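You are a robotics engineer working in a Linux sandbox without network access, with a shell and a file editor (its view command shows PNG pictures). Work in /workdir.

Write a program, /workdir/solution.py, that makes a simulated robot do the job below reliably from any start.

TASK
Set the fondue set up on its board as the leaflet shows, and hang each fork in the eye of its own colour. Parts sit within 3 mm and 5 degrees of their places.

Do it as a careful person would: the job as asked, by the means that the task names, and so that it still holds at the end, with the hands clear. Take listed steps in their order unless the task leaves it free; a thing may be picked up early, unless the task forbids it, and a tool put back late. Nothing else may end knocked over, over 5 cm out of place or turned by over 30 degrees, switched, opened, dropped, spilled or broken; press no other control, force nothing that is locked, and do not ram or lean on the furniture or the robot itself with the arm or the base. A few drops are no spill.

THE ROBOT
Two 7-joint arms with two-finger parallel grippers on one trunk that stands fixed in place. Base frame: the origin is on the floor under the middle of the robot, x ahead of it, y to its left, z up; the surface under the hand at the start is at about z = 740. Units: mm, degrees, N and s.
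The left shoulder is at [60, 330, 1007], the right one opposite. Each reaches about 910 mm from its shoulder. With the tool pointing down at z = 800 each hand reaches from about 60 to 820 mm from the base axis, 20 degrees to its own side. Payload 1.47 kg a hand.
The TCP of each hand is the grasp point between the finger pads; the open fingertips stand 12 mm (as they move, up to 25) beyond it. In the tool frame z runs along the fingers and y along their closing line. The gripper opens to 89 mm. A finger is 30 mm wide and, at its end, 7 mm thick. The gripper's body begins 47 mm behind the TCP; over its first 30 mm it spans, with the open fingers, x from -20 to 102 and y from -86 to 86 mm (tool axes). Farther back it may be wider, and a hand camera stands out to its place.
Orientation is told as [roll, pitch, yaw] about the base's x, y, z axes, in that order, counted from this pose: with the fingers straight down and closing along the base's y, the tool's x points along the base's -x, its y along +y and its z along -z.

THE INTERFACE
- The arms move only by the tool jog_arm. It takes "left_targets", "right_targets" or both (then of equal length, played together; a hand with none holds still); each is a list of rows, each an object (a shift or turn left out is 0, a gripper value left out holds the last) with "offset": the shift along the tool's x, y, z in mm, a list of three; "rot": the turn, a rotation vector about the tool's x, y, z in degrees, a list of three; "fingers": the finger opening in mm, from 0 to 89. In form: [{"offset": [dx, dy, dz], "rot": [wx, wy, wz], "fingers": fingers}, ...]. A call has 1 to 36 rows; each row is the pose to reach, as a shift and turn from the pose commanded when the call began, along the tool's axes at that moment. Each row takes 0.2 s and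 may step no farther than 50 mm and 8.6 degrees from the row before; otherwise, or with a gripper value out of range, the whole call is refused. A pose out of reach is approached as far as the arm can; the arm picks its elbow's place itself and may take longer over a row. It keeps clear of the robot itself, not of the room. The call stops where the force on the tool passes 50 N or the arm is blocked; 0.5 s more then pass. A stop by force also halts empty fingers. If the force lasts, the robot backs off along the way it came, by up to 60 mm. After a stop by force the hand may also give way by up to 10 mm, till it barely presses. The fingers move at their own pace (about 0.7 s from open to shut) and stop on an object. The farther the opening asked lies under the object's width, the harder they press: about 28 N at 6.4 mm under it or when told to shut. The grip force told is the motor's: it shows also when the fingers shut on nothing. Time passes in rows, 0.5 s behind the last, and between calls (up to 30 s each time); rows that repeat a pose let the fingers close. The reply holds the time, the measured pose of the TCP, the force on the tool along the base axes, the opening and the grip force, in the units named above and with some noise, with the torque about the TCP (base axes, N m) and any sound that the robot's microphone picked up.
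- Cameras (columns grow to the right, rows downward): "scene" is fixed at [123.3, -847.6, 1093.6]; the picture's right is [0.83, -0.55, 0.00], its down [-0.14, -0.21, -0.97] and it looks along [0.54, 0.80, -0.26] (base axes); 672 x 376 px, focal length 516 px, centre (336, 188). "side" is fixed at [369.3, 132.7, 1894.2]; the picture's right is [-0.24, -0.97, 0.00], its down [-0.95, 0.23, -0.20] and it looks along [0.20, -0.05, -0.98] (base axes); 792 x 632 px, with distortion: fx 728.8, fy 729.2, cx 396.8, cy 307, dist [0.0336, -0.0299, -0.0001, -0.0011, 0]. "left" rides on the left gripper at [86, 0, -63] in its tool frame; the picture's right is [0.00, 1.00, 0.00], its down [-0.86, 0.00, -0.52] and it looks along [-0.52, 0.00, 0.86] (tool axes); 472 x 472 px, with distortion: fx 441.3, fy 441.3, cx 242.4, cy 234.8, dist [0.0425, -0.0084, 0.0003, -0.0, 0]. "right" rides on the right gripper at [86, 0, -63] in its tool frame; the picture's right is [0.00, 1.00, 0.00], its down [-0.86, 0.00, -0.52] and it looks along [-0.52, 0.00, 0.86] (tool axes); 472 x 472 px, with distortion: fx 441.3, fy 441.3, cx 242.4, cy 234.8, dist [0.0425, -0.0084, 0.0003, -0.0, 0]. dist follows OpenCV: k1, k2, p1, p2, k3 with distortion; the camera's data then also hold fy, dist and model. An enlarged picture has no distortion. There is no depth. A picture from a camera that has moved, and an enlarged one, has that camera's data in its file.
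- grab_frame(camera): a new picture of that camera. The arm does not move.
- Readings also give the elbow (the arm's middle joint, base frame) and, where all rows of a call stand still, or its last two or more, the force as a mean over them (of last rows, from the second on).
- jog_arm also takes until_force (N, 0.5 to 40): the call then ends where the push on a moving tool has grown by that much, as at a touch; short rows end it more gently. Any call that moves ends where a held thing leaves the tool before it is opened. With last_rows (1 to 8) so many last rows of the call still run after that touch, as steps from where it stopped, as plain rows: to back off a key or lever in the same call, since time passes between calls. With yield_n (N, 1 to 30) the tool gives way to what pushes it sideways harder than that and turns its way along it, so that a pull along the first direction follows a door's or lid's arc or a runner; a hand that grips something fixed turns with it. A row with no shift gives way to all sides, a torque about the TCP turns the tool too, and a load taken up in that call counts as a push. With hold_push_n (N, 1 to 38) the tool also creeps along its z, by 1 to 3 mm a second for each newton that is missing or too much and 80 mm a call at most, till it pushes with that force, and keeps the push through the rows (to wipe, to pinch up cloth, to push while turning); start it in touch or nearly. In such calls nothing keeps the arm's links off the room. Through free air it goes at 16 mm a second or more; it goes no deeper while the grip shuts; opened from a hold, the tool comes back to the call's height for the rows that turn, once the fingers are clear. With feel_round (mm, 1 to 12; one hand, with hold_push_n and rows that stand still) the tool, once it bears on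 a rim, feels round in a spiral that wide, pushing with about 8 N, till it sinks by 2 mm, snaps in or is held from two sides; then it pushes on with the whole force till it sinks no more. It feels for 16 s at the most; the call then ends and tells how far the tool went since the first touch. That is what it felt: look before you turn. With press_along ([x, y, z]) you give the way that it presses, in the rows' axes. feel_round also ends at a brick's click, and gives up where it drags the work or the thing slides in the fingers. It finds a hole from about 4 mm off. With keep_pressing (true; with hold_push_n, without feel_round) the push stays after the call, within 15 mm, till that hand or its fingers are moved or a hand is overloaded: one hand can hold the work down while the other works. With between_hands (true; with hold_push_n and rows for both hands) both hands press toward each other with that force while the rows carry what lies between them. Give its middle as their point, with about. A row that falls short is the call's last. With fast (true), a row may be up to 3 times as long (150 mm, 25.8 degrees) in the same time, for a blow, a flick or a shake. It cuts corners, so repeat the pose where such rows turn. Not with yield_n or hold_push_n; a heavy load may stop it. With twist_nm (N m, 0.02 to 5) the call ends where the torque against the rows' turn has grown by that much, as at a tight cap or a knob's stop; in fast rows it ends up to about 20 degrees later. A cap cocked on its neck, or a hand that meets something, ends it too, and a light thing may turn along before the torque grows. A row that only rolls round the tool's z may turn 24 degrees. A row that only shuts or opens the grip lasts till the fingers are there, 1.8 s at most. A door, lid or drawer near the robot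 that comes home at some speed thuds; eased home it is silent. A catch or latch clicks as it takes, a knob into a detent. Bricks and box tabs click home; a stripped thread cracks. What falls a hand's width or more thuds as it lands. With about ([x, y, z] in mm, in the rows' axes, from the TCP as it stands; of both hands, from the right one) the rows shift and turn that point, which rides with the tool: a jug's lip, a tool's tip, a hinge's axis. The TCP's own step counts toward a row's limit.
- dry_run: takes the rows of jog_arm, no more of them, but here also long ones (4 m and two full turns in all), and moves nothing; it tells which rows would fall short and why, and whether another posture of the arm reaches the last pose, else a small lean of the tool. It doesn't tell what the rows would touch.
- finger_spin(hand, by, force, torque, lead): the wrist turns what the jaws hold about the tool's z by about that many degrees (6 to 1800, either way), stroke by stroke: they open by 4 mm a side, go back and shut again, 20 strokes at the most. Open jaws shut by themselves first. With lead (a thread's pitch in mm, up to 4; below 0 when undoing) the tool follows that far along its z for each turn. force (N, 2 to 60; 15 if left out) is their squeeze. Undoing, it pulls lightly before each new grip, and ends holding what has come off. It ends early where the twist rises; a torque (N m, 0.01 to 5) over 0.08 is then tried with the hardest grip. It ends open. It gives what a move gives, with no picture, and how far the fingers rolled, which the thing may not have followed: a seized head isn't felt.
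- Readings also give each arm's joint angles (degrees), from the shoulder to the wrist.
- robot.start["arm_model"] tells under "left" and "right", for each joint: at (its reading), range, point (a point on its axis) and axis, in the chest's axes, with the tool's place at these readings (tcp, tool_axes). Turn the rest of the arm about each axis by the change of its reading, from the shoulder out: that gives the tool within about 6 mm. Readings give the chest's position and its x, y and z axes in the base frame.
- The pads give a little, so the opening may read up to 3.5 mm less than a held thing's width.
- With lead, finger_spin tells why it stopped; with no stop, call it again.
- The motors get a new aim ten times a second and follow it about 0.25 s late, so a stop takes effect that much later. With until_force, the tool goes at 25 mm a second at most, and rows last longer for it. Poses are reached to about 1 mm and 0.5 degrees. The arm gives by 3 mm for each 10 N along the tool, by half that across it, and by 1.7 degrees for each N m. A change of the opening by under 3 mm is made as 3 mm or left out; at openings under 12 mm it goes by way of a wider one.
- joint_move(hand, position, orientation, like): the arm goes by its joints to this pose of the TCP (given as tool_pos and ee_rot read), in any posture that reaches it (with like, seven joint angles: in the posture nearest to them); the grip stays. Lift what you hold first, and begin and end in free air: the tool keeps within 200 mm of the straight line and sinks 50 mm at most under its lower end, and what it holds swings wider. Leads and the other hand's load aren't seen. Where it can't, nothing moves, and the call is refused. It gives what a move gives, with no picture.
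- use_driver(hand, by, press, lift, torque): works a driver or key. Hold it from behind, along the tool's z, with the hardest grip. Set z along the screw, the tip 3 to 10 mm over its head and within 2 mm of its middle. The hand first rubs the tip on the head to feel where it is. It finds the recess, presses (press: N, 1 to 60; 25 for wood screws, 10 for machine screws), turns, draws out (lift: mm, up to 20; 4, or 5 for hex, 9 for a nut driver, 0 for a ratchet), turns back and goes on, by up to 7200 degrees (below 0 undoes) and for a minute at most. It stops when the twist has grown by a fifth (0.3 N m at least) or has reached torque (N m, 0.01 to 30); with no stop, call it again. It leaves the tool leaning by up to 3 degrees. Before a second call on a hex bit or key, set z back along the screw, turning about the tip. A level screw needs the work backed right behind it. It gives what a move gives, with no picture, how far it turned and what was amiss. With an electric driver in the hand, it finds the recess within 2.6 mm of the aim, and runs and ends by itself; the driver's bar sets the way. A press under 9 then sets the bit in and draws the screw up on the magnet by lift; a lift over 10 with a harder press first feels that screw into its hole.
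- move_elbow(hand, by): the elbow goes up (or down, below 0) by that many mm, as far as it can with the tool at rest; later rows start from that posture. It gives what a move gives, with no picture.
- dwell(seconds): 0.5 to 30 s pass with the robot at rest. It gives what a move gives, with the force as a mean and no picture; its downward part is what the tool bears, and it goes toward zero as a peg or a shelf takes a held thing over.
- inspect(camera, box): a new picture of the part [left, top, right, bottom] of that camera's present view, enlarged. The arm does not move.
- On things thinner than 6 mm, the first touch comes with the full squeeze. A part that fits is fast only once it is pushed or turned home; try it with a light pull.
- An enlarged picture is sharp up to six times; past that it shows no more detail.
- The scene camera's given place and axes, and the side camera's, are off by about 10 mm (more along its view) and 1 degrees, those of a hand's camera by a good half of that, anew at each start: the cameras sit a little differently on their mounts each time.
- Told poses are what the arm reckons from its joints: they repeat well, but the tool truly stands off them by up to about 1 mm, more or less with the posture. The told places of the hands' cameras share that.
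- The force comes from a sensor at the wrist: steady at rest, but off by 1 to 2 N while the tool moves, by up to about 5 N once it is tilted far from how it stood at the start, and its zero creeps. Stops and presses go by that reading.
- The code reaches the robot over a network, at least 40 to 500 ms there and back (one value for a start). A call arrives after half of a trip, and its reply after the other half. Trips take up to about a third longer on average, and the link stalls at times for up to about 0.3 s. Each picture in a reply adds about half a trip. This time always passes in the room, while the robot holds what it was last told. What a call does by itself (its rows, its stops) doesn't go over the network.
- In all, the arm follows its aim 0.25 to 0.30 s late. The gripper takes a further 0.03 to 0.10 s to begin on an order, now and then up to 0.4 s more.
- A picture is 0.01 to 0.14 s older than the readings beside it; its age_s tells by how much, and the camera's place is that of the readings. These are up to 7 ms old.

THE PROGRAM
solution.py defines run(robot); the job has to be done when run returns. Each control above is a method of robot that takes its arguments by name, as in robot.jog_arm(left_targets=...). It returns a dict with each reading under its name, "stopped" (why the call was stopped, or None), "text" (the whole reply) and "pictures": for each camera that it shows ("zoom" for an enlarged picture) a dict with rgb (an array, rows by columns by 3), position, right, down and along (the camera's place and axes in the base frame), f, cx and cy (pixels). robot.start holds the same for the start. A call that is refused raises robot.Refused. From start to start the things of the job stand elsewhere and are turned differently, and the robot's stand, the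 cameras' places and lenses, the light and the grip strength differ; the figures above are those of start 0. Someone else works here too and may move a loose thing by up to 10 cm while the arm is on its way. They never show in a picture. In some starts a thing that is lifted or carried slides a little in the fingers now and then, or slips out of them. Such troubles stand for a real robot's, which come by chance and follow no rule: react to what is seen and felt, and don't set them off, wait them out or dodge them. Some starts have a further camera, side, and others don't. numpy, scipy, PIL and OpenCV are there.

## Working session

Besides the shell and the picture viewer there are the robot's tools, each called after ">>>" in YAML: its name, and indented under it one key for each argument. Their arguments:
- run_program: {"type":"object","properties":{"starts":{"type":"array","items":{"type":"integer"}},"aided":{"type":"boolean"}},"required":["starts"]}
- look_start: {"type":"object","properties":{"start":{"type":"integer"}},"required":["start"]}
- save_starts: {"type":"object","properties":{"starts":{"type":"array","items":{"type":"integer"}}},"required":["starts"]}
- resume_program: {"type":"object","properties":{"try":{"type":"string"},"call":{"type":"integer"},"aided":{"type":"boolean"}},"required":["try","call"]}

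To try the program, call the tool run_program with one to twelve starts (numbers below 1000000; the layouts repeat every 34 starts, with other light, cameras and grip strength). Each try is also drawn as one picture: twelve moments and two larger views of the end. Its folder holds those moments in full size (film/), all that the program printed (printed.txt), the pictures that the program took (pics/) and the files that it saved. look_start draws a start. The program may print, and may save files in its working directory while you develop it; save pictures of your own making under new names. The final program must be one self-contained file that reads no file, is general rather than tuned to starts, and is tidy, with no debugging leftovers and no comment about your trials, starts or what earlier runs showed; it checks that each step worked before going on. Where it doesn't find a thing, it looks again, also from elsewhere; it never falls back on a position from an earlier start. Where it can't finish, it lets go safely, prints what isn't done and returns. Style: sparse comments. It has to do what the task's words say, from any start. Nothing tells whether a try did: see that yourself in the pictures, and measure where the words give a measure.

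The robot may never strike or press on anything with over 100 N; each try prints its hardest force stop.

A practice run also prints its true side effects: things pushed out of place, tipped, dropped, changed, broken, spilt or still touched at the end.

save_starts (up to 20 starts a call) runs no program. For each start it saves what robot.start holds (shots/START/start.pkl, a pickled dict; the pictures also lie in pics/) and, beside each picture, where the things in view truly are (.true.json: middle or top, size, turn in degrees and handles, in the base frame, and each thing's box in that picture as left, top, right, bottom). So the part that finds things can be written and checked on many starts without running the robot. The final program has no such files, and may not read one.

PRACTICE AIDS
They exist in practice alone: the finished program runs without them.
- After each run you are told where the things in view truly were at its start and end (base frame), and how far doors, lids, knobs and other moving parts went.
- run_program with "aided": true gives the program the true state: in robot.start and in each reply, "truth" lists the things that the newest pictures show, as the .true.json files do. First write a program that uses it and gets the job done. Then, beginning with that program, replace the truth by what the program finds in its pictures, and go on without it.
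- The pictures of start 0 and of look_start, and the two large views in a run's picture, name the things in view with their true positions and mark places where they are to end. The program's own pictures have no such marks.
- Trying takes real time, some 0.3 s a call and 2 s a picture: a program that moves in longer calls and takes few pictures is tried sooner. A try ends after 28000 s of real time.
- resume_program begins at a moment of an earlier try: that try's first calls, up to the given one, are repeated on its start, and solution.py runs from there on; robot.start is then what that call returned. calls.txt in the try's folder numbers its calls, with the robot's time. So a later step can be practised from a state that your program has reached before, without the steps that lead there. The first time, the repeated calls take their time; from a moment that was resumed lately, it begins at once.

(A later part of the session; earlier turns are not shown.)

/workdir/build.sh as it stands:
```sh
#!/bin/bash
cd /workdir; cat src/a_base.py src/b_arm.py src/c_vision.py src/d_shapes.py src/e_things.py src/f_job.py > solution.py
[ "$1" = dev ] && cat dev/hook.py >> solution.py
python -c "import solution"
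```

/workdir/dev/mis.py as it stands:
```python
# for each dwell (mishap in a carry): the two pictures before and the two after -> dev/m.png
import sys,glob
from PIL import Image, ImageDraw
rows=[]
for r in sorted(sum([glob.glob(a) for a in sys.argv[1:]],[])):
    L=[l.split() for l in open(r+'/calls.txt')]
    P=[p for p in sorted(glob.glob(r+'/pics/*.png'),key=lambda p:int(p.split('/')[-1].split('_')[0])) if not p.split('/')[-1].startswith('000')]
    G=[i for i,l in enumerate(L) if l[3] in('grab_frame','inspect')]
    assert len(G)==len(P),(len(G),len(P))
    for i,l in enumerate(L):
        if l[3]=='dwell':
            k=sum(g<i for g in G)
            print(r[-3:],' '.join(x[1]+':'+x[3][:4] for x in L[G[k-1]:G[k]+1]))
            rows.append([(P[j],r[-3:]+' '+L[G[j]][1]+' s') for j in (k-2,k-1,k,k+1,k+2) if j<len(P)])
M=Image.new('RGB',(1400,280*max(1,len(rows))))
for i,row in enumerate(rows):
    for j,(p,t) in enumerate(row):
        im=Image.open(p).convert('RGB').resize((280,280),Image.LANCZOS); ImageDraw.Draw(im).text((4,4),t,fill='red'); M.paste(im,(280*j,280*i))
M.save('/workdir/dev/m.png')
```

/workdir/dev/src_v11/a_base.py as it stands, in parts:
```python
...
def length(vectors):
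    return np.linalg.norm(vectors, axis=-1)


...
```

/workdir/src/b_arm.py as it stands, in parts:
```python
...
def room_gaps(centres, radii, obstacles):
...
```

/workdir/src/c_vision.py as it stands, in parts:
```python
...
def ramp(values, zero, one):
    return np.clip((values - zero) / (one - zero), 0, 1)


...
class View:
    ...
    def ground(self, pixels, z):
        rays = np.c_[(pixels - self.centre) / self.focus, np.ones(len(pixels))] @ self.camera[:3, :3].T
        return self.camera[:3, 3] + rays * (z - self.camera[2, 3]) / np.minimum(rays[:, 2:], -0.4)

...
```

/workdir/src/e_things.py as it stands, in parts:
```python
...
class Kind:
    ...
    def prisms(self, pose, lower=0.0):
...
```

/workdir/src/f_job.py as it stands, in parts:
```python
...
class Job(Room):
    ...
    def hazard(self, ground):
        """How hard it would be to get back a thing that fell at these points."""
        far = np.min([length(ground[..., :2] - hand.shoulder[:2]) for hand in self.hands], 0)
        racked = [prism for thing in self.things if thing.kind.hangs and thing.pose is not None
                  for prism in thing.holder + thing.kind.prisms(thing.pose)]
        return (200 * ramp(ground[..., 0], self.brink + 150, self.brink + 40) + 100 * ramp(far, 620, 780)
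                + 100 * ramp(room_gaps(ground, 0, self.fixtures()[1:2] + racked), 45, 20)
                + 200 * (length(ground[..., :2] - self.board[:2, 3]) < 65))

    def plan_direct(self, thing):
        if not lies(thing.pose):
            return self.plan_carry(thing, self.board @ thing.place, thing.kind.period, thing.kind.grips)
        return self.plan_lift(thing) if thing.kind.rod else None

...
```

View /workdir/dev/m.png

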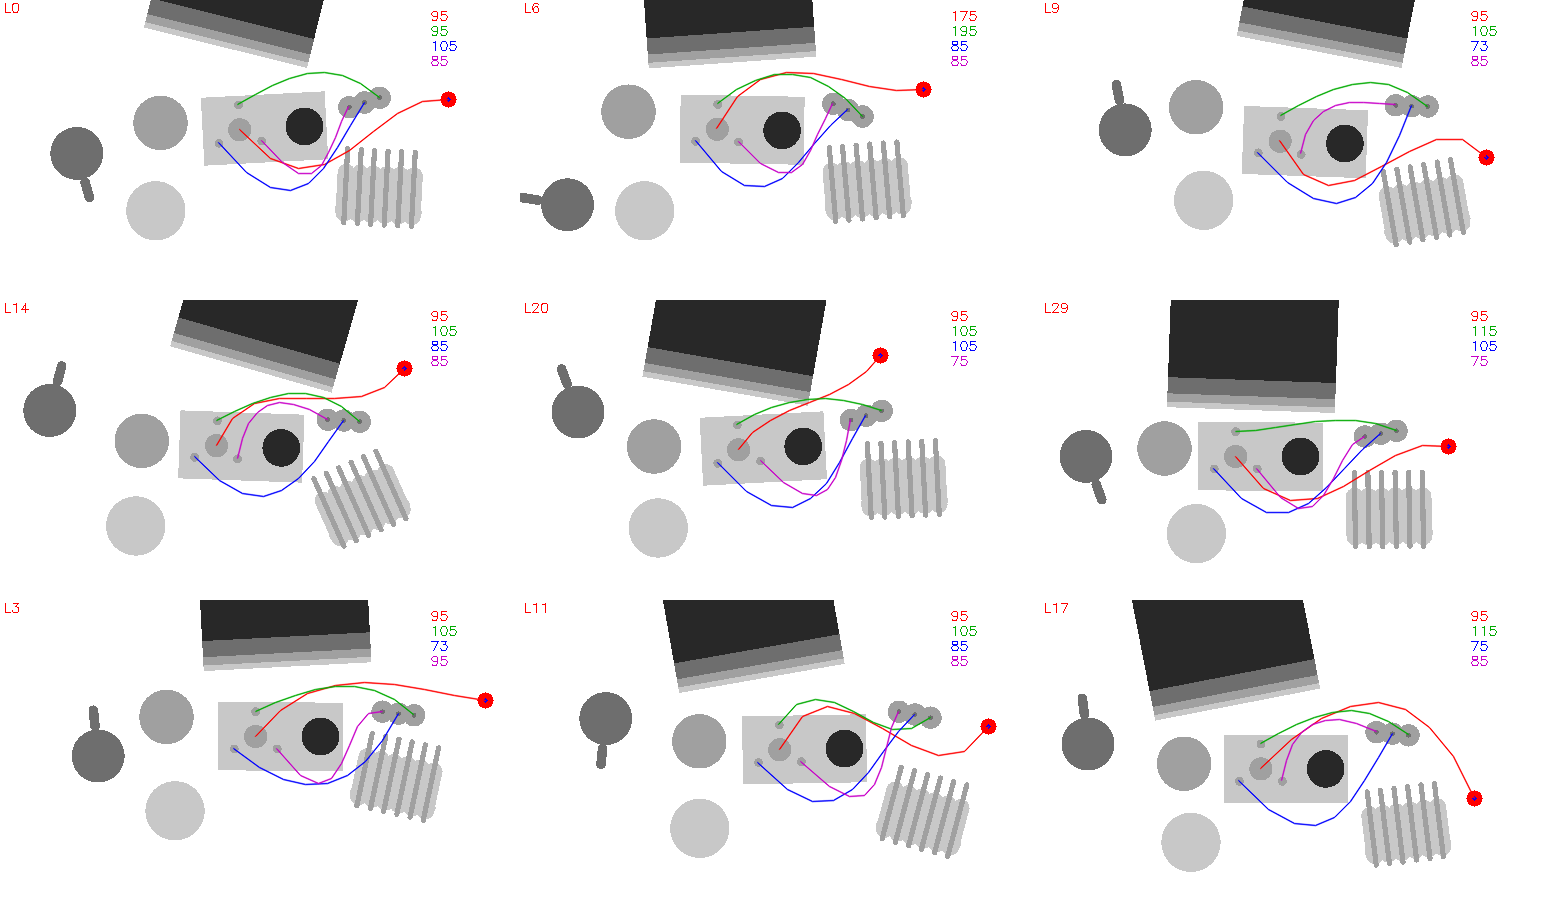

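```bash
cd /workdir; python - <<'E'
p='src/f_job.py'; s=open(p).read()
a=s.index('        far = np.min([length(ground'); b=s.index('    def plan_direct')
new='''        racked = [prism for thing in self.things if thing.kind.hangs and thing.pose is not None
                  for prism in thing.holder + thing.kind.prisms(thing.pose)]
        far = np.min([length(ground[..., :2] - hand.shoulder[:2]) for hand in self.hands], 0)
        from_tree = length(ground[..., :2] - self.board[:2, 3])
        return (200 * ramp(ground[..., 0], self.brink + 150, self.brink + 40) + 100 * ramp(far, 620, 780)
                + 100 * ramp(room_gaps(ground, 0, racked), 45, 20) + 300 * ramp(from_tree, 80, 55))

'''
open(p,'w').write(s[:a]+new+s[b:])
E
awk 'length>120' src/*.py; cd dev; (python t7.py "range(0,17)" > o1.txt &  python t7.py "range(17,34)" > o2.txt; wait); cat o1.txt o2.txt
```

```text
0 bow:l0/30 tin:l10/30 cov:l12/30 snu:r12/30 1:r24/30 2:r12/30 3:r12/27 rin:l12/25 pot:l18/30 gua:l20/30 gre:r27,30 yel:l27,30 blu:l25,30 red:l27,30 whi:l30,30 pur:r29,30 9s
1 bow:l0/27 tin:l0/30 cov:l12/30 snu:r0/30 1:r12/30 2:r12/30 3:r12/30 rin:l0/24 pot:l18/30 gua:l0/30 gre:r25,30 yel:l27,30 blu:l27,30 red:l27,30 whi:l30,30 pur:r28,30 11s
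2 bow:l12/30 tin:l10/30 cov:l12/30 snu:r12/30 1:r24/30 2:r12/30 3:r12/30 rin:l24/25 pot:l31/30 gua:l20/30 gre:r24,30 yel:l27,25 blu:r24,30 red:r27,30 whi:l17,30 pur:r30,30 9s
3 bow:l0/30 tin:l10/30 cov:l12/30 snu:r12/30 1:r12/30 2:r12/30 3:r12/29 rin:l12/25 pot:l10/28 gua:l20/30 gre:r27,30 yel:l29,29 blu:l27,30 red:l26,29 whi:l30,30 pur:r24,30 9s
4 bow:l0/30 tin:l0/30 cov:l12/30 snu:r12/30 1:r24/30 2:r12/30 3:l12/27 rin:l12/25 pot:l10/30 gua:l0/30 gre:l26,30 yel:l28,30 blu:l28,30 red:l26,30 whi:l30,30 pur:l30,30 10s
5 bow:l0/30 tin:l0/30 cov:l0/30 snu:r0/30 1:r12/30 2:r12/30 3:r12/30 rin:l0/24 pot:l18/30 gua:l0/30 gre:r22,30 yel:r24,30 blu:r20,29 red:r20,30 whi:r26,30 pur:r26,30 11s
6 bow:l24/30 tin:l0/30 cov:l0/30 snu:r36/30 1:l48/30 2:l36/30 3:r12/28 rin:l0/24 pot:l18/30 gua:l10/30 gre:l25,30 yel:l25,30 blu:l28,30 red:l27,30 whi:l30,30 pur:l30,30 9s
7 bow:l0/30 tin:l0/30 cov:l0/30 snu:r36/29 1:r24/30 2:r12/30 3:r12/30 rin:l0/24 pot:l18/30 gua:l10/30 gre:r27,30 yel:l27,30 blu:l25,30 red:r27,30 whi:l30,30 pur:r30,30 9s
8 bow:l0/30 tin:l10/30 cov:l0/30 snu:r12/30 1:r12/30 2:r12/30 3:r12/30 rin:r0/24 pot:l10/30 gua:l10/30 gre:r27,30 yel:r10,30 blu:r14,30 red:r19,30 whi:r22,30 pur:r24,30 11s
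9 bow:l0/29 tin:l0/30 cov:l0/30 snu:r12/30 1:r24/29 2:r12/30 3:r12/26 rin:l12/25 pot:l18/30 gua:l10/30 gre:r27,30 yel:l29,30 blu:l27,30 red:r28,30 whi:l30,30 pur:r28,30 9s
10 bow:l0/29 tin:l10/30 cov:l0/30 snu:r12/30 1:r24/29 2:r12/30 3:r12/20 rin:l12/25 pot:l18/30 gua:l10/30 gre:r29,30 yel:l25,30 blu:l28,30 red:l28,30 whi:l30,30 pur:r30,30 9s
11 bow:l0/28 tin:l0/30 cov:l0/30 snu:r12/30 1:r12/30 2:r12/30 3:r12/30 rin:l12/25 pot:l18/30 gua:l10/30 gre:r14,30 yel:l28,30 blu:l25,30 red:l16,30 whi:l30,30 pur:r24,30 10s
12 bow:l0/26 tin:l0/30 cov:l0/30 snu:r36/30 1:r24/30 2:r24/30 3:r12/30 rin:l0/24 pot:l10/30 gua:l10/30 gre:r16,30 yel:l27,30 blu:l27,30 red:l27,30 whi:l30,30 pur:l30,30 10s
13 bow:l0/30 tin:l10/30 cov:l12/30 snu:r12/30 1:r24/30 2:r12/30 3:r24/25 rin:l12/25 pot(STOP l30):l18/30 gua:l20/30 gre:r27,30 yel:l28,29 blu:r25,30 red:r27,30 whi:r30,30 pur:r30,30 11s
14 bow:l0/30 tin:l0/30 cov:l0/30 snu:r24/11 1:r24/30 2:r12/30 3:r12/30 rin:l0/24 pot:l31/30 gua:l0/30 gre:r27,30 yel:l27,30 blu:r26,30 red:r27,30 whi:l30,30 pur:r25,30 11s
15 bow:l12/30 tin:l10/30 cov:l12/30 snu:r24/30 1:r24/30 2:r12/30 3:r24/30 rin:l24/20 pot:l18/30 gua:l20/30 gre:r26,30 yel:r28,30 blu:r26,30 red:r26,30 whi:r30,30 pur:r30,30 9s
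16 bow:l12/30 tin:l0/30 cov:l0/30 snu:r12/30 1:r12/27 2:r12/30 3:r12/27 rin:l0/24 pot:l18/30 gua:l10/30 gre:r28,30 yel:l28,30 blu:l25,30 red:l28,29 whi:l30,30 pur:r30,30 10s
17 bow:l0/30 tin:l0/30 cov:l0/30 snu:r12/30 1:r12/30 2:r12/30 3:r12/28 rin:l0/24 pot:l18/26 gua:l0/30 gre:r27,30 yel:l25,30 blu:l29,30 red:l28,30 whi:l22,30 pur:r23,30 11s
18 bow:l0/30 tin:l0/30 cov:l0/30 snu:r12/30 1:r24/30 2:r12/30 3:r12/30 rin:l12/25 pot:l18/30 gua:l10/30 gre:r27,30 yel:l27,30 blu:l27,30 red:r27,30 whi:l30,30 pur:r30,30 8s
19 bow:l12/30 tin:l10/30 cov:l12/30 snu:r24/30 1:r24/29 2:r12/30 3:r12/30 rin:l24/25 pot:l18/30 gua:l20/30 gre:r27,30 yel:r24,30 blu:r27,30 red:r27,30 whi:r30,30 pur:r30,30 9s
20 bow:l0/29 tin:l0/30 cov:l0/30 snu:r24/26 1:r24/30 2:r12/30 3:r12/30 rin:l0/24 pot:l18/18 gua:l0/30 gre:r27,30 yel:l27,30 blu:l27,30 red:r24,30 whi:l30,30 pur:r30,30 9s
21 bow:l0/30 tin:l10/30 cov:l0/30 snu:r0/30 1:r12/30 2:r12/30 3:r12/30 rin:l0/24 pot:l18/30 gua:l10/30 gre:r22,30 yel:l28,30 blu:r24,30 red:r26,30 whi:l22,30 pur:r17,30 10s
22 bow:l12/30 tin:r10/30 cov:l12/30 snu:r24/30 1:r24/30 2:r12/30 3:r12/30 rin:l24/25 pot:l31/30 gua:l20/30 pur:r29,30 whi:l27,30 red:r29,30 blu:l30,30 yel:l30,30 gre:r26,30 9s
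23 bow:l0/29 tin:l0/30 cov:l0/30 snu:r36/30 1:r24/30 2:r12/30 3:r12/30 rin:l0/24 pot:l18/30 gua:l0/30 gre:r28,30 yel:l28,30 blu:l24,30 red:l27,30 whi:l30,30 pur:l24,30 10s
24 bow:r0/30 tin:l0/30 cov:l0/30 snu:r12/30 1:r12/30 2:r12/30 3:r12/27 rin:l0/24 pot:l18/30 gua:l0/30 gre:r28,30 yel:l26,30 blu:l26,30 red:l26,30 whi:l30,30 pur:r29,29 10s
25 bow:l0/30 tin:l0/30 cov:l0/30 snu:r0/30 1:r12/30 2:r12/30 3:r12/30 rin:l0/24 pot:l18/30 gua:l0/30 gre:r29,30 yel:l29,30 blu:l27,30 red:r27,30 whi:l22,30 pur:r28,30 12s
26 bow:l0/30 tin:l0/30 cov:l0/30 snu:r24/25 1:r24/30 2:r12/30 3:r12/30 rin:l0/24 pot:l18/30 gua:l10/30 gre:r27,30 yel:r25,30 blu:r29,30 red:r27,30 whi:r30,30 pur:r30,30 9s
27 bow:l0/28 tin:l0/30 cov:l0/30 snu:r24/15 1:r24/30 2:r12/30 3:r12/26 rin:l0/24 pot:l10/22 gua:l10/30 gre:r27,30 yel:l27,30 blu:l25,30 red:r24,30 whi:l30,30 pur:r30,30 9s
28 bow:l0/30 tin:l10/30 cov:r0/30 snu:r24/11 1:r12/30 2:r12/30 3:r12/30 rin:l12/25 pot:l10/30 gua:l20/30 gre:r21,30 yel:l26,30 blu:r20,30 red:r26,30 whi:l13,30 pur:r22,30 10s
29 bow:l0/30 tin:l0/30 cov:l0/30 snu:r12/30 1:r24/24 2:r24/30 3:l24/30 rin:l0/24 pot:l18/30 gua:l0/30 gre:r14,30 yel:l27,30 blu:l27,30 red:l27,30 whi:l30,30 pur:l30,30 11s
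30 bow:l0/30 tin:l0/30 cov:r0/30 snu:r0/30 1:r12/30 2:r12/30 3:r12/30 rin:l0/24 pot:l18/30 gua:l0/30 gre:r20,30 yel:l28,30 blu:l26,30 red:l24,30 whi:l30,30 pur:l29,30 12s
31 bow:l0/30 tin:l0/30 cov:l0/30 snu:r24/23 1:r24/30 2:r24/30 3:r12/30 rin:l12/25 pot(STOP l30):l10/30 gua:l10/30 gre:r28,30 yel:l29,30 blu:l26,30 red:l28,30 whi:l30,30 pur:r30,30 12s
32 bow:l12/28 tin:l0/30 cov:r0/29 snu:r0/30 1:r12/30 2:r12/30 3:r12/30 rin:l0/24 pot:l18/30 gua:l0/30 gre:r24,30 yel:l28,30 blu:l21,30 red:l29,30 whi:l30,30 pur:r16,29 13s
33 bow:l0/30 tin:l10/30 cov:l0/30 snu:r24/30 1:r24/29 2:r24/30 3:r24/30 rin:l0/24 pot:l18/30 gua:l10/30 gre:r27,30 yel:l28,30 blu:l25,30 red:l20,30 whi:l30,30 pur:r30,30 10s
```

```bash
cd /workdir; ./build.sh; cp solution.py dev/final_v12.py; rm -rf dev/src_v12; cp -r src dev/src_v12; grep -c "dev logging" solution.py; wc -l solution.py; python -m pyflakes solution.py 2>/dev/null | head
```

```text
0
2210 solution.py
```

>>> run_program:
  starts: [761,762,763,764,765,766,767,768,769,770]
  aided: false

```text
start 761: the program ran to its end; ended at 920 s after 488 calls; force stops 0; side effects: none; picture: runs/053_start761/film.png
truly, at the start (base frame, mm): fondue board middle [660.0, -50.0, 812.0], turned -90.0 degrees; stove leg middle [757.0, -279.0, 785.0], turned -100.0 degrees; stove leg middle [750.0, -318.0, 785.0], turned -100.0 degrees; stove leg middle [742.0, -357.0, 785.0], turned -100.0 degrees; burner bowl middle [464.0, 79.0, 753.0], turned -122.0 degrees; fuel tin middle [528.0, -197.0, 756.0], turned 92.0 degrees; burner cover middle [435.0, -153.0, 747.0], turned 155.0 degrees; burner snuffer middle [605.0, -509.0, 752.0], turned -169.0 degrees; stove ring middle [529.0, 233.0, 756.0], turned -90.0 degrees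; fondue pot middle [833.0, 451.0, 775.0], turned 155.0 degrees; splash guard middle [711.0, 204.0, 753.0], turned -91.0 degrees; red fondue fork middle [578.0, -366.0, 761.0], turned -85.0 degrees; yellow fondue fork middle [569.0, -265.0, 761.0], turned -85.0 degrees; green fondue fork middle [583.0, -434.0, 761.0], turned -85.0 degrees; blue fondue fork middle [575.0, -332.0, 761.0], turned -85.0 degrees; white fondue fork middle [572.0, -299.0, 761.0], turned -85.0 degrees
truly, at the end (base frame, mm): fondue board middle [660.0, -50.0, 812.0], turned -90.0 degrees; stove leg middle [722.0, 12.0, 800.0], turned -16.0 degrees; stove leg middle [629.0, 66.0, 800.0], turned -67.0 degrees; stove leg middle [629.0, -42.0, 800.0], turned -130.0 degrees; burner bowl middle [659.0, 12.0, 773.0], turned -118.0 degrees; fuel tin middle [661.0, 11.0, 780.0], turned 83.0 degrees; burner cover middle [660.0, 11.0, 793.0], turned 149.0 degrees; burner snuffer middle [661.0, 12.0, 806.0], turned -121.0 degrees; stove ring middle [670.0, 12.0, 834.0], turned -90.0 degrees; fondue pot middle [628.0, 11.0, 864.0], turned -90.0 degrees; splash guard middle [660.0, 11.0, 901.0], turned -107.0 degrees; red fondue fork middle [660.0, -186.0, 862.0], turned 119.0 degrees; yellow fondue fork middle [691.0, -168.0, 862.0], turned 119.0 degrees; green fondue fork middle [692.0, -131.0, 862.0], turned 93.0 degrees; blue fondue fork middle [660.0, -113.0, 862.0], turned 125.0 degrees; white fondue fork middle [629.0, -131.0, 862.0], turned 124.0 degrees
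The fondue set is up.

start 762: the program ran to its end; ended at 1058 s after 493 calls; force stops 0; side effects: none; picture: runs/053_start762/film.png
truly, at the start (base frame, mm): fondue board middle [635.0, 48.0, 812.0], turned -92.0 degrees; stove leg middle [702.0, -168.0, 785.0], turned -94.0 degrees; stove leg middle [700.0, -208.0, 785.0], turned -94.0 degrees; stove leg middle [697.0, -248.0, 785.0], turned -94.0 degrees; burner bowl middle [448.0, 98.0, 753.0], turned 0.0 degrees; fuel tin middle [452.0, -85.0, 756.0], turned 172.0 degrees; burner cover middle [435.0, -5.0, 747.0], turned 106.0 degrees; burner snuffer middle [830.0, -361.0, 752.0], turned -180.0 degrees; stove ring middle [446.0, 313.0, 756.0], turned -84.0 degrees; fondue pot middle [754.0, 519.0, 775.0], turned 75.0 degrees; splash guard middle [649.0, 297.0, 753.0], turned -92.0 degrees; red fondue fork middle [511.0, -264.0, 761.0], turned -66.0 degrees; yellow fondue fork middle [470.0, -171.0, 761.0], turned -66.0 degrees; green fondue fork middle [539.0, -326.0, 761.0], turned -66.0 degrees; blue fondue fork middle [497.0, -233.0, 761.0], turned -66.0 degrees; white fondue fork middle [484.0, -202.0, 761.0], turned -66.0 degrees
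truly, at the end (base frame, mm): fondue board middle [635.0, 48.0, 812.0], turned -92.0 degrees; stove leg middle [699.0, 108.0, 800.0], turned -134.0 degrees; stove leg middle [608.0, 165.0, 800.0], turned -92.0 degrees; stove leg middle [604.0, 58.0, 800.0], turned -95.0 degrees; burner bowl middle [637.0, 110.0, 773.0], turned 10.0 degrees; fuel tin middle [638.0, 109.0, 780.0], turned -162.0 degrees; burner cover middle [638.0, 109.0, 793.0], turned 127.0 degrees; burner snuffer middle [638.0, 110.0, 806.0], turned -140.0 degrees; stove ring middle [647.0, 110.0, 834.0], turned -92.0 degrees; fondue pot middle [605.0, 110.0, 865.0], turned -92.0 degrees; splash guard middle [638.0, 109.0, 902.0], turned -50.0 degrees; red fondue fork middle [631.0, -87.0, 862.0], turned 98.0 degrees; yellow fondue fork middle [662.0, -71.0, 862.0], turned 86.0 degrees; green fondue fork middle [664.0, -34.0, 862.0], turned 100.0 degrees; blue fondue fork middle [633.0, -17.0, 862.0], turned 44.0 degrees; white fondue fork middle [602.0, -33.0, 862.0], turned 56.0 degrees
The fondue set is up.

start 763: the program ran to its end; ended at 902 s after 474 calls; force stops 0; side effects: none; picture: runs/053_start763/film.png
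truly, at the start (base frame, mm): fondue board middle [715.0, -54.0, 812.0], turned -91.0 degrees; stove leg middle [762.0, -259.0, 785.0], turned -96.0 degrees; stove leg middle [757.0, -299.0, 785.0], turned -96.0 degrees; stove leg middle [753.0, -339.0, 785.0], turned -96.0 degrees; burner bowl middle [469.0, 19.0, 753.0], turned -21.0 degrees; fuel tin middle [571.0, -64.0, 756.0], turned -8.0 degrees; burner cover middle [543.0, -142.0, 747.0], turned 72.0 degrees; burner snuffer middle [671.0, -503.0, 752.0], turned 179.0 degrees; stove ring middle [518.0, 151.0, 756.0], turned -85.0 degrees; fondue pot middle [661.0, 451.0, 775.0], turned -56.0 degrees; splash guard middle [727.0, 231.0, 753.0], turned -73.0 degrees; red fondue fork middle [566.0, -366.0, 761.0], turned -72.0 degrees; yellow fondue fork middle [535.0, -268.0, 761.0], turned -72.0 degrees; green fondue fork middle [586.0, -430.0, 761.0], turned -72.0 degrees; blue fondue fork middle [555.0, -333.0, 761.0], turned -72.0 degrees; white fondue fork middle [545.0, -301.0, 761.0], turned -72.0 degrees
truly, at the end (base frame, mm): fondue board middle [716.0, -54.0, 812.0], turned -91.0 degrees; stove leg middle [779.0, 7.0, 800.0], turned -106.0 degrees; stove leg middle [687.0, 62.0, 800.0], turned -37.0 degrees; stove leg middle [685.0, -44.0, 800.0], turned -101.0 degrees; burner bowl middle [717.0, 7.0, 773.0], turned -10.0 degrees; fuel tin middle [717.0, 7.0, 780.0], turned 3.0 degrees; burner cover middle [717.0, 7.0, 793.0], turned 88.0 degrees; burner snuffer middle [717.0, 8.0, 806.0], turned -137.0 degrees; stove ring middle [727.0, 8.0, 834.0], turned -91.0 degrees; fondue pot middle [685.0, 9.0, 864.0], turned -91.0 degrees; splash guard middle [718.0, 8.0, 901.0], turned -91.0 degrees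; red fondue fork middle [713.0, -190.0, 862.0], turned 87.0 degrees; yellow fondue fork middle [744.0, -172.0, 862.0], turned 88.0 degrees; green fondue fork middle [745.0, -136.0, 862.0], turned 91.0 degrees; blue fondue fork middle [715.0, -118.0, 862.0], turned 93.0 degrees; white fondue fork middle [683.0, -135.0, 862.0], turned 92.0 degrees
The fondue set is up.

start 764: the program ran to its end; ended at 817 s after 459 calls; force stops 0; side effects: none; picture: runs/053_start764/film.png
truly, at the start (base frame, mm): fondue board middle [642.0, -5.0, 812.0], turned -91.0 degrees; stove leg middle [681.0, -218.0, 785.0], turned -87.0 degrees; stove leg middle [683.0, -258.0, 785.0], turned -87.0 degrees; stove leg middle [686.0, -298.0, 785.0], turned -87.0 degrees; burner bowl middle [471.0, -138.0, 753.0], turned -21.0 degrees; fuel tin middle [358.0, -11.0, 756.0], turned -151.0 degrees; burner cover middle [442.0, 22.0, 747.0], turned 84.0 degrees; burner snuffer middle [662.0, -388.0, 752.0], turned 35.0 degrees; stove ring middle [467.0, 201.0, 756.0], turned -88.0 degrees; fondue pot middle [617.0, 474.0, 775.0], turned 66.0 degrees; splash guard middle [654.0, 239.0, 753.0], turned -91.0 degrees; red fondue fork middle [505.0, -338.0, 761.0], turned -95.0 degrees; yellow fondue fork middle [514.0, -237.0, 761.0], turned -95.0 degrees; green fondue fork middle [499.0, -406.0, 761.0], turned -95.0 degrees; blue fondue fork middle [508.0, -305.0, 761.0], turned -95.0 degrees; white fondue fork middle [511.0, -271.0, 761.0], turned -95.0 degrees
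truly, at the end (base frame, mm): fondue board middle [642.0, -5.0, 812.0], turned -91.0 degrees; stove leg middle [704.0, 56.0, 800.0], turned -126.0 degrees; stove leg middle [613.0, 112.0, 800.0], turned -55.0 degrees; stove leg middle [611.0, 4.0, 800.0], turned -89.0 degrees; burner bowl middle [644.0, 56.0, 773.0], turned -27.0 degrees; fuel tin middle [643.0, 57.0, 780.0], turned -127.0 degrees; burner cover middle [643.0, 57.0, 793.0], turned 97.0 degrees; burner snuffer middle [643.0, 57.0, 806.0], turned 74.0 degrees; stove ring middle [653.0, 57.0, 834.0], turned -91.0 degrees; fondue pot middle [611.0, 56.0, 865.0], turned -91.0 degrees; splash guard middle [643.0, 56.0, 902.0], turned -108.0 degrees; red fondue fork middle [639.0, -142.0, 862.0], turned 123.0 degrees; yellow fondue fork middle [671.0, -124.0, 862.0], turned 124.0 degrees; green fondue fork middle [671.0, -87.0, 862.0], turned 127.0 degrees; blue fondue fork middle [641.0, -69.0, 862.0], turned 99.0 degrees; white fondue fork middle [610.0, -86.0, 862.0], turned 114.0 degrees
The fondue set is up.

start 765: the program ran to its end; ended at 1445 s after 849 calls; force stops 0; side effects: none; picture: runs/053_start765/film.png
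truly, at the start (base frame, mm): fondue board middle [579.0, 37.0, 812.0], turned -90.0 degrees; stove leg middle [671.0, -190.0, 785.0], turned -96.0 degrees; stove leg middle [667.0, -230.0, 785.0], turned -96.0 degrees; stove leg middle [663.0, -270.0, 785.0], turned -96.0 degrees; burner bowl middle [338.0, 103.0, 753.0], turned -71.0 degrees; fuel tin middle [447.0, 136.0, 756.0], turned -169.0 degrees; burner cover middle [434.0, 42.0, 747.0], turned 112.0 degrees; burner snuffer middle [505.0, -437.0, 752.0], turned -87.0 degrees; stove ring middle [405.0, 274.0, 756.0], turned -89.0 degrees; fondue pot middle [671.0, 535.0, 775.0], turned 97.0 degrees; splash guard middle [592.0, 291.0, 753.0], turned -89.0 degrees; red fondue fork middle [443.0, -279.0, 761.0], turned -83.0 degrees; yellow fondue fork middle [430.0, -178.0, 761.0], turned -83.0 degrees; green fondue fork middle [451.0, -346.0, 761.0], turned -83.0 degrees; blue fondue fork middle [438.0, -245.0, 761.0], turned -83.0 degrees; white fondue fork middle [434.0, -211.0, 761.0], turned -83.0 degrees
truly, at the end (base frame, mm): fondue board middle [579.0, 37.0, 812.0], turned -90.0 degrees; stove leg middle [641.0, 100.0, 800.0], turned -73.0 degrees; stove leg middle [547.0, 153.0, 800.0], turned 59.0 degrees; stove leg middle [548.0, 45.0, 800.0], turned -94.0 degrees; burner bowl middle [578.0, 99.0, 773.0], turned -56.0 degrees; fuel tin middle [579.0, 99.0, 780.0], turned -166.0 degrees; burner cover middle [579.0, 100.0, 793.0], turned 125.0 degrees; burner snuffer middle [579.0, 100.0, 806.0], turned 0.0 degrees; stove ring middle [589.0, 99.0, 834.0], turned -90.0 degrees; fondue pot middle [549.0, 98.0, 864.0], turned -89.0 degrees; splash guard middle [579.0, 100.0, 901.0], turned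 -109.0 degrees; red fondue fork middle [581.0, -98.0, 862.0], turned 99.0 degrees; yellow fondue fork middle [612.0, -82.0, 862.0], turned 129.0 degrees; green fondue fork middle [612.0, -44.0, 862.0], turned 133.0 degrees; blue fondue fork middle [580.0, -26.0, 862.0], turned 105.0 degrees; white fondue fork middle [549.0, -45.0, 862.0], turned 105.0 degrees
The fondue set is up.

start 766: the program ran to its end; ended at 837 s after 458 calls; force stops 0; side effects: none; picture: runs/053_start766/film.png
truly, at the start (base frame, mm): fondue board middle [663.0, -6.0, 812.0], turned -91.0 degrees; stove leg middle [709.0, -263.0, 785.0], turned -75.0 degrees; stove leg middle [719.0, -302.0, 785.0], turned -75.0 degrees; stove leg middle [729.0, -341.0, 785.0], turned -75.0 degrees; burner bowl middle [500.0, -18.0, 753.0], turned 176.0 degrees; fuel tin middle [414.0, -16.0, 756.0], turned -35.0 degrees; burner cover middle [489.0, -140.0, 747.0], turned -34.0 degrees; burner snuffer middle [812.0, -405.0, 752.0], turned -7.0 degrees; stove ring middle [472.0, 245.0, 756.0], turned -94.0 degrees; fondue pot middle [673.0, 507.0, 775.0], turned -159.0 degrees; splash guard middle [681.0, 283.0, 753.0], turned -100.0 degrees; red fondue fork middle [513.0, -357.0, 761.0], turned -88.0 degrees; yellow fondue fork middle [509.0, -255.0, 761.0], turned -88.0 degrees; green fondue fork middle [515.0, -425.0, 761.0], turned -88.0 degrees; blue fondue fork middle [511.0, -323.0, 761.0], turned -88.0 degrees; white fondue fork middle [510.0, -289.0, 761.0], turned -88.0 degrees
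truly, at the end (base frame, mm): fondue board middle [663.0, -6.0, 812.0], turned -91.0 degrees; stove leg middle [725.0, 55.0, 800.0], turned -52.0 degrees; stove leg middle [633.0, 110.0, 800.0], turned -40.0 degrees; stove leg middle [631.0, 3.0, 800.0], turned -74.0 degrees; burner bowl middle [663.0, 56.0, 773.0], turned -170.0 degrees; fuel tin middle [664.0, 56.0, 780.0], turned -15.0 degrees; burner cover middle [663.0, 56.0, 793.0], turned -41.0 degrees; burner snuffer middle [663.0, 56.0, 806.0], turned 31.0 degrees; stove ring middle [673.0, 56.0, 834.0], turned -91.0 degrees; fondue pot middle [633.0, 55.0, 864.0], turned -90.0 degrees; splash guard middle [664.0, 55.0, 901.0], turned -120.0 degrees; red fondue fork middle [660.0, -142.0, 862.0], turned 122.0 degrees; yellow fondue fork middle [691.0, -124.0, 862.0], turned 93.0 degrees; green fondue fork middle [693.0, -88.0, 862.0], turned 96.0 degrees; blue fondue fork middle [662.0, -70.0, 862.0], turned 113.0 degrees; white fondue fork middle [630.0, -87.0, 862.0], turned 128.0 degrees
The fondue set is up.

start 767: the program ran to its end; ended at 1124 s after 597 calls; force stops 0; side effects: none; picture: runs/053_start767/film.png
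truly, at the start (base frame, mm): fondue board middle [681.0, -61.0, 812.0], turned -90.0 degrees; stove leg middle [715.0, -285.0, 785.0], turned -90.0 degrees; stove leg middle [715.0, -325.0, 785.0], turned -90.0 degrees; stove leg middle [715.0, -365.0, 785.0], turned -90.0 degrees; burner bowl middle [536.0, 70.0, 753.0], turned 77.0 degrees; fuel tin middle [485.0, -230.0, 756.0], turned -4.0 degrees; burner cover middle [517.0, -134.0, 747.0], turned 125.0 degrees; burner snuffer middle [703.0, -482.0, 752.0], turned 6.0 degrees; stove ring middle [508.0, 222.0, 756.0], turned -77.0 degrees; fondue pot middle [611.0, 402.0, 775.0], turned -81.0 degrees; splash guard middle [679.0, 218.0, 753.0], turned -4.0 degrees; red fondue fork middle [565.0, -417.0, 761.0], turned -88.0 degrees; yellow fondue fork middle [562.0, -315.0, 761.0], turned -88.0 degrees; green fondue fork middle [568.0, -485.0, 761.0], turned -88.0 degrees; blue fondue fork middle [564.0, -383.0, 761.0], turned -88.0 degrees; white fondue fork middle [563.0, -349.0, 761.0], turned -88.0 degrees
truly, at the end (base frame, mm): fondue board middle [681.0, -61.0, 812.0], turned -90.0 degrees; stove leg middle [743.0, 1.0, 800.0], turned -68.0 degrees; stove leg middle [651.0, 55.0, 800.0], turned -57.0 degrees; stove leg middle [650.0, -52.0, 800.0], turned -92.0 degrees; burner bowl middle [681.0, 1.0, 773.0], turned 77.0 degrees; fuel tin middle [682.0, 1.0, 780.0], turned 21.0 degrees; burner cover middle [682.0, 1.0, 793.0], turned 142.0 degrees; burner snuffer middle [682.0, 1.0, 806.0], turned 46.0 degrees; stove ring middle [691.0, 1.0, 834.0], turned -90.0 degrees; fondue pot middle [651.0, 2.0, 864.0], turned -90.0 degrees; splash guard middle [682.0, 1.0, 901.0], turned -54.0 degrees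; red fondue fork middle [683.0, -196.0, 862.0], turned 87.0 degrees; yellow fondue fork middle [713.0, -178.0, 862.0], turned 88.0 degrees; green fondue fork middle [714.0, -142.0, 862.0], turned 91.0 degrees; blue fondue fork middle [683.0, -124.0, 862.0], turned 109.0 degrees; white fondue fork middle [650.0, -142.0, 862.0], turned 32.0 degrees
The fondue set is up.

start 768: the program ran to its end; ended at 796 s after 473 calls; force stops 0; side effects: none; picture: runs/053_start768/film.png
truly, at the start (base frame, mm): fondue board middle [630.0, 43.0, 812.0], turned -87.0 degrees; stove leg middle [701.0, -176.0, 785.0], turned -74.0 degrees; stove leg middle [712.0, -214.0, 785.0], turned -74.0 degrees; stove leg middle [724.0, -253.0, 785.0], turned -74.0 degrees; burner bowl middle [398.0, 140.0, 753.0], turned 45.0 degrees; fuel tin middle [490.0, 55.0, 756.0], turned 77.0 degrees; burner cover middle [477.0, -101.0, 747.0], turned 50.0 degrees; burner snuffer middle [862.0, -252.0, 752.0], turned 56.0 degrees; stove ring middle [440.0, 310.0, 756.0], turned -63.0 degrees; fondue pot middle [749.0, 517.0, 775.0], turned 111.0 degrees; splash guard middle [635.0, 316.0, 753.0], turned -97.0 degrees; red fondue fork middle [554.0, -324.0, 761.0], turned -87.0 degrees; yellow fondue fork middle [550.0, -222.0, 761.0], turned -87.0 degrees; green fondue fork middle [558.0, -392.0, 761.0], turned -87.0 degrees; blue fondue fork middle [553.0, -290.0, 761.0], turned -87.0 degrees; white fondue fork middle [551.0, -256.0, 761.0], turned -87.0 degrees
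truly, at the end (base frame, mm): fondue board middle [630.0, 43.0, 812.0], turned -87.0 degrees; stove leg middle [689.0, 108.0, 800.0], turned -53.0 degrees; stove leg middle [593.0, 157.0, 800.0], turned -42.0 degrees; stove leg middle [599.0, 50.0, 800.0], turned -75.0 degrees; burner bowl middle [627.0, 104.0, 773.0], turned 53.0 degrees; fuel tin middle [628.0, 105.0, 780.0], turned 87.0 degrees; burner cover middle [628.0, 105.0, 793.0], turned 14.0 degrees; burner snuffer middle [627.0, 105.0, 806.0], turned 89.0 degrees; stove ring middle [637.0, 106.0, 834.0], turned -87.0 degrees; fondue pot middle [596.0, 103.0, 864.0], turned -87.0 degrees; splash guard middle [627.0, 105.0, 901.0], turned -57.0 degrees; red fondue fork middle [638.0, -93.0, 862.0], turned 113.0 degrees; yellow fondue fork middle [668.0, -73.0, 862.0], turned 128.0 degrees; green fondue fork middle [666.0, -37.0, 862.0], turned 101.0 degrees; blue fondue fork middle [635.0, -20.0, 862.0], turned 118.0 degrees; white fondue fork middle [604.0, -41.0, 862.0], turned 103.0 degrees
The fondue set is up.

start 769: the program ran to its end; ended at 1103 s after 547 calls; force stops 0; side effects: none; picture: runs/053_start769/film.png
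truly, at the start (base frame, mm): fondue board middle [525.0, -57.0, 812.0], turned -85.0 degrees; stove leg middle [662.0, -286.0, 785.0], turned -85.0 degrees; stove leg middle [665.0, -325.0, 785.0], turned -85.0 degrees; stove leg middle [669.0, -365.0, 785.0], turned -85.0 degrees; burner bowl middle [351.0, 89.0, 753.0], turned -2.0 degrees; fuel tin middle [320.0, -307.0, 756.0], turned 128.0 degrees; burner cover middle [369.0, -143.0, 747.0], turned -100.0 degrees; burner snuffer middle [710.0, -482.0, 752.0], turned 102.0 degrees; stove ring middle [419.0, 208.0, 756.0], turned -91.0 degrees; fondue pot middle [561.0, 395.0, 775.0], turned -59.0 degrees; splash guard middle [581.0, 192.0, 753.0], turned -89.0 degrees; red fondue fork middle [466.0, -416.0, 761.0], turned -92.0 degrees; yellow fondue fork middle [469.0, -315.0, 761.0], turned -92.0 degrees; green fondue fork middle [463.0, -484.0, 761.0], turned -92.0 degrees; blue fondue fork middle [467.0, -382.0, 761.0], turned -92.0 degrees; white fondue fork middle [468.0, -349.0, 761.0], turned -92.0 degrees
truly, at the end (base frame, mm): fondue board middle [525.0, -57.0, 812.0], turned -85.0 degrees; stove leg middle [582.0, 10.0, 800.0], turned -57.0 degrees; stove leg middle [485.0, 56.0, 800.0], turned -45.0 degrees; stove leg middle [494.0, -51.0, 800.0], turned -79.0 degrees; burner bowl middle [520.0, 5.0, 773.0], turned 2.0 degrees; fuel tin middle [521.0, 4.0, 780.0], turned 167.0 degrees; burner cover middle [521.0, 4.0, 793.0], turned -108.0 degrees; burner snuffer middle [521.0, 5.0, 806.0], turned 168.0 degrees; stove ring middle [530.0, 6.0, 834.0], turned -85.0 degrees; fondue pot middle [489.0, 1.0, 864.0], turned -85.0 degrees; splash guard middle [521.0, 4.0, 901.0], turned -110.0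 degrees; red fondue fork middle [537.0, -193.0, 862.0], turned 121.0 degrees; yellow fondue fork middle [566.0, -172.0, 862.0], turned 107.0 degrees; green fondue fork middle [563.0, -136.0, 862.0], turned 96.0 degrees; blue fondue fork middle [529.0, -120.0, 862.0], turned 129.0 degrees; white fondue fork middle [501.0, -141.0, 862.0], turned 144.0 degrees
The fondue set is up.

start 770: the program ran to its end; ended at 865 s after 506 calls; force stops 0; side effects: none; picture: runs/053_start770/film.png
truly, at the start (base frame, mm): fondue board middle [714.0, 43.0, 812.0], turned 93.0 degrees; stove leg middle [766.0, -170.0, 785.0], turned -93.0 degrees; stove leg middle [764.0, -210.0, 785.0], turned -93.0 degrees; stove leg middle [762.0, -249.0, 785.0], turned -93.0 degrees; burner bowl middle [476.0, 121.0, 753.0], turned 97.0 degrees; fuel tin middle [556.0, -61.0, 756.0], turned -39.0 degrees; burner cover middle [461.0, 4.0, 747.0], turned 139.0 degrees; burner snuffer middle [813.0, -418.0, 752.0], turned 24.0 degrees; stove ring middle [516.0, 289.0, 756.0], turned -94.0 degrees; fondue pot middle [701.0, 523.0, 775.0], turned -159.0 degrees; splash guard middle [721.0, 291.0, 753.0], turned -85.0 degrees; red fondue fork middle [621.0, -310.0, 761.0], turned -88.0 degrees; yellow fondue fork middle [618.0, -208.0, 761.0], turned -88.0 degrees; green fondue fork middle [623.0, -378.0, 761.0], turned -88.0 degrees; blue fondue fork middle [620.0, -276.0, 761.0], turned -88.0 degrees; white fondue fork middle [619.0, -242.0, 761.0], turned -88.0 degrees
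truly, at the end (base frame, mm): fondue board middle [714.0, 43.0, 812.0], turned 93.0 degrees; stove leg middle [745.0, 36.0, 800.0], turned -18.0 degrees; stove leg middle [750.0, -71.0, 800.0], turned -112.0 degrees; stove leg middle [655.0, -22.0, 800.0], turned -72.0 degrees; burner bowl middle [717.0, -19.0, 773.0], turned 126.0 degrees; fuel tin middle [717.0, -19.0, 780.0], turned -29.0 degrees; burner cover middle [717.0, -19.0, 793.0], turned 145.0 degrees; burner snuffer middle [718.0, -19.0, 806.0], turned 56.0 degrees; stove ring middle [722.0, -27.0, 834.0], turned -147.0 degrees; fondue pot middle [747.0, -19.0, 865.0], turned 93.0 degrees; splash guard middle [717.0, -20.0, 901.0], turned -109.0 degrees; red fondue fork middle [707.0, 178.0, 862.0], turned 128.0 degrees; yellow fondue fork middle [678.0, 159.0, 862.0], turned 144.0 degrees; green fondue fork middle [680.0, 122.0, 862.0], turned 141.0 degrees; blue fondue fork middle [711.0, 106.0, 862.0], turned 109.0 degrees; white fondue fork middle [742.0, 126.0, 862.0], turned 124.0 degrees
The fondue set is up.
```

```bash
cd /workdir; cat dev/tol.py; cat dev/ends.py; python dev/ends.py 'runs/053*'; python dev/mis.py 'runs/053*'
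```

```text
# told end states (whole mm / degrees): board x y yaw | legs | bowl tin cover snuffer | ring x y yaw | pot x y yaw | guard | red yellow green blue white [purple]
import sys,numpy as np
def R(a): a=np.radians(a); return np.array([[np.cos(a),-np.sin(a)],[np.sin(a),np.cos(a)]])
def sp(a,r): return R(a)@[r,0]
for line in open(sys.argv[1]):
    if not line.strip(): continue
    n,*g=[np.array(x.split(),float) for x in line.split('|')]
    b=g[0]; rel=lambda p:(np.reshape(p,(-1,2))-b[:2])@R(b[2]); st=np.array([-62,0]); w=lambda a,p:(a+p/2)%p-p/2
    legs=max(min(np.linalg.norm(p-st-sp(a,62)) for a in(90,210,330)) for p in rel(g[1]))
    burner=np.linalg.norm(rel(g[2])-st,axis=1).max()
    ring=np.linalg.norm(rel(g[3][:2])[0]-sp(g[3][2]-b[2]+90,9.7)-st); pot=np.linalg.norm(rel(g[4][:2])[0]-sp(g[4][2]-b[2]-90,30)-st)
    guard=np.linalg.norm(rel(g[5])[0]-st); forks=max(np.linalg.norm(p-[100,0]-sp(60*i,36)) for i,p in enumerate(rel(g[6])))
    print('%d legs %.1f burner %.1f ring %.1f/%d pot %.1f/%d guard %.1f forks %.1f'%(n[0],legs,burner,ring,w(g[3][2]-b[2],120),pot,w(g[4][2]-b[2],360),guard,forks))
# first and last film frame of each run, and the last close hand picture of the forks -> dev/m.png ; lists mishap calls
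import sys,glob
from PIL import Image, ImageDraw
runs=sorted(sum([glob.glob(a) for a in sys.argv[1:]],[]))
M=Image.new('RGB',(1420,300*len(runs)))
for i,r in enumerate(runs):
    f=sorted(glob.glob(r+'/film/*.png'))
    for j,n in enumerate((f[0],f[-1])):
        im=Image.open(n).convert('RGB').crop((0,30,640,373)).resize((560,300),Image.LANCZOS); ImageDraw.Draw(im).text((4,4),r[-12:],fill='red'); M.paste(im,(560*j,300*i))
    p=sorted(glob.glob(r+'/pics/*.png')); z=max(k for k,n in enumerate(p) if 'zoom' in n)
    M.paste(Image.open(p[z+1]).resize((300,300),Image.LANCZOS),(1120,300*i))
    print(r,'dwell at',[l.split()[1] for l in open(r+'/calls.txt') if 'dwell' in l])
M.save('/workdir/dev/m.png')
runs/053_start761 dwell at []
runs/053_start762 dwell at []
runs/053_start763 dwell at []
runs/053_start764 dwell at []
runs/053_start765 dwell at ['234.4', '354.8']
runs/053_start766 dwell at []
runs/053_start767 dwell at ['554.6', '790.5', '897.2']
runs/053_start768 dwell at []
runs/053_start769 dwell at []
runs/053_start770 dwell at []
765 220.1:grab 221.5:jog_ 224.8:jog_ 226.0:jog_ 231.1:jog_ 232.8:jog_ 234.4:dwel 235.5:jog_ 238.3:jog_ 240.3:join 242.6:join 244.1:join 245.6:join 247.4:jog_ 248.9:jog_ 249.0:grab
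765 342.4:grab 343.7:jog_ 347.0:jog_ 348.0:jog_ 353.2:jog_ 354.8:dwel 355.9:jog_ 358.3:jog_ 359.9:join 361.3:join 362.7:join 364.2:join 365.6:jog_ 365.7:grab
767 544.4:grab 546.0:jog_ 549.4:jog_ 551.1:jog_ 552.9:jog_ 554.6:dwel 555.8:jog_ 559.0:jog_ 560.6:join 562.2:jog_ 563.7:jog_ 564.0:grab
767 780.8:grab 782.5:jog_ 785.8:jog_ 787.2:jog_ 788.8:jog_ 790.5:dwel 791.7:jog_ 794.7:jog_ 797.3:join 799.8:join 801.4:jog_ 802.9:jog_ 803.2:grab
767 881.1:grab 882.8:jog_ 886.1:jog_ 887.3:jog_ 890.6:jog_ 893.3:join 895.5:join 897.2:dwel 898.4:jog_ 900.0:jog_ 901.9:join 903.7:jog_ 905.3:jog_ 905.5:grab
```

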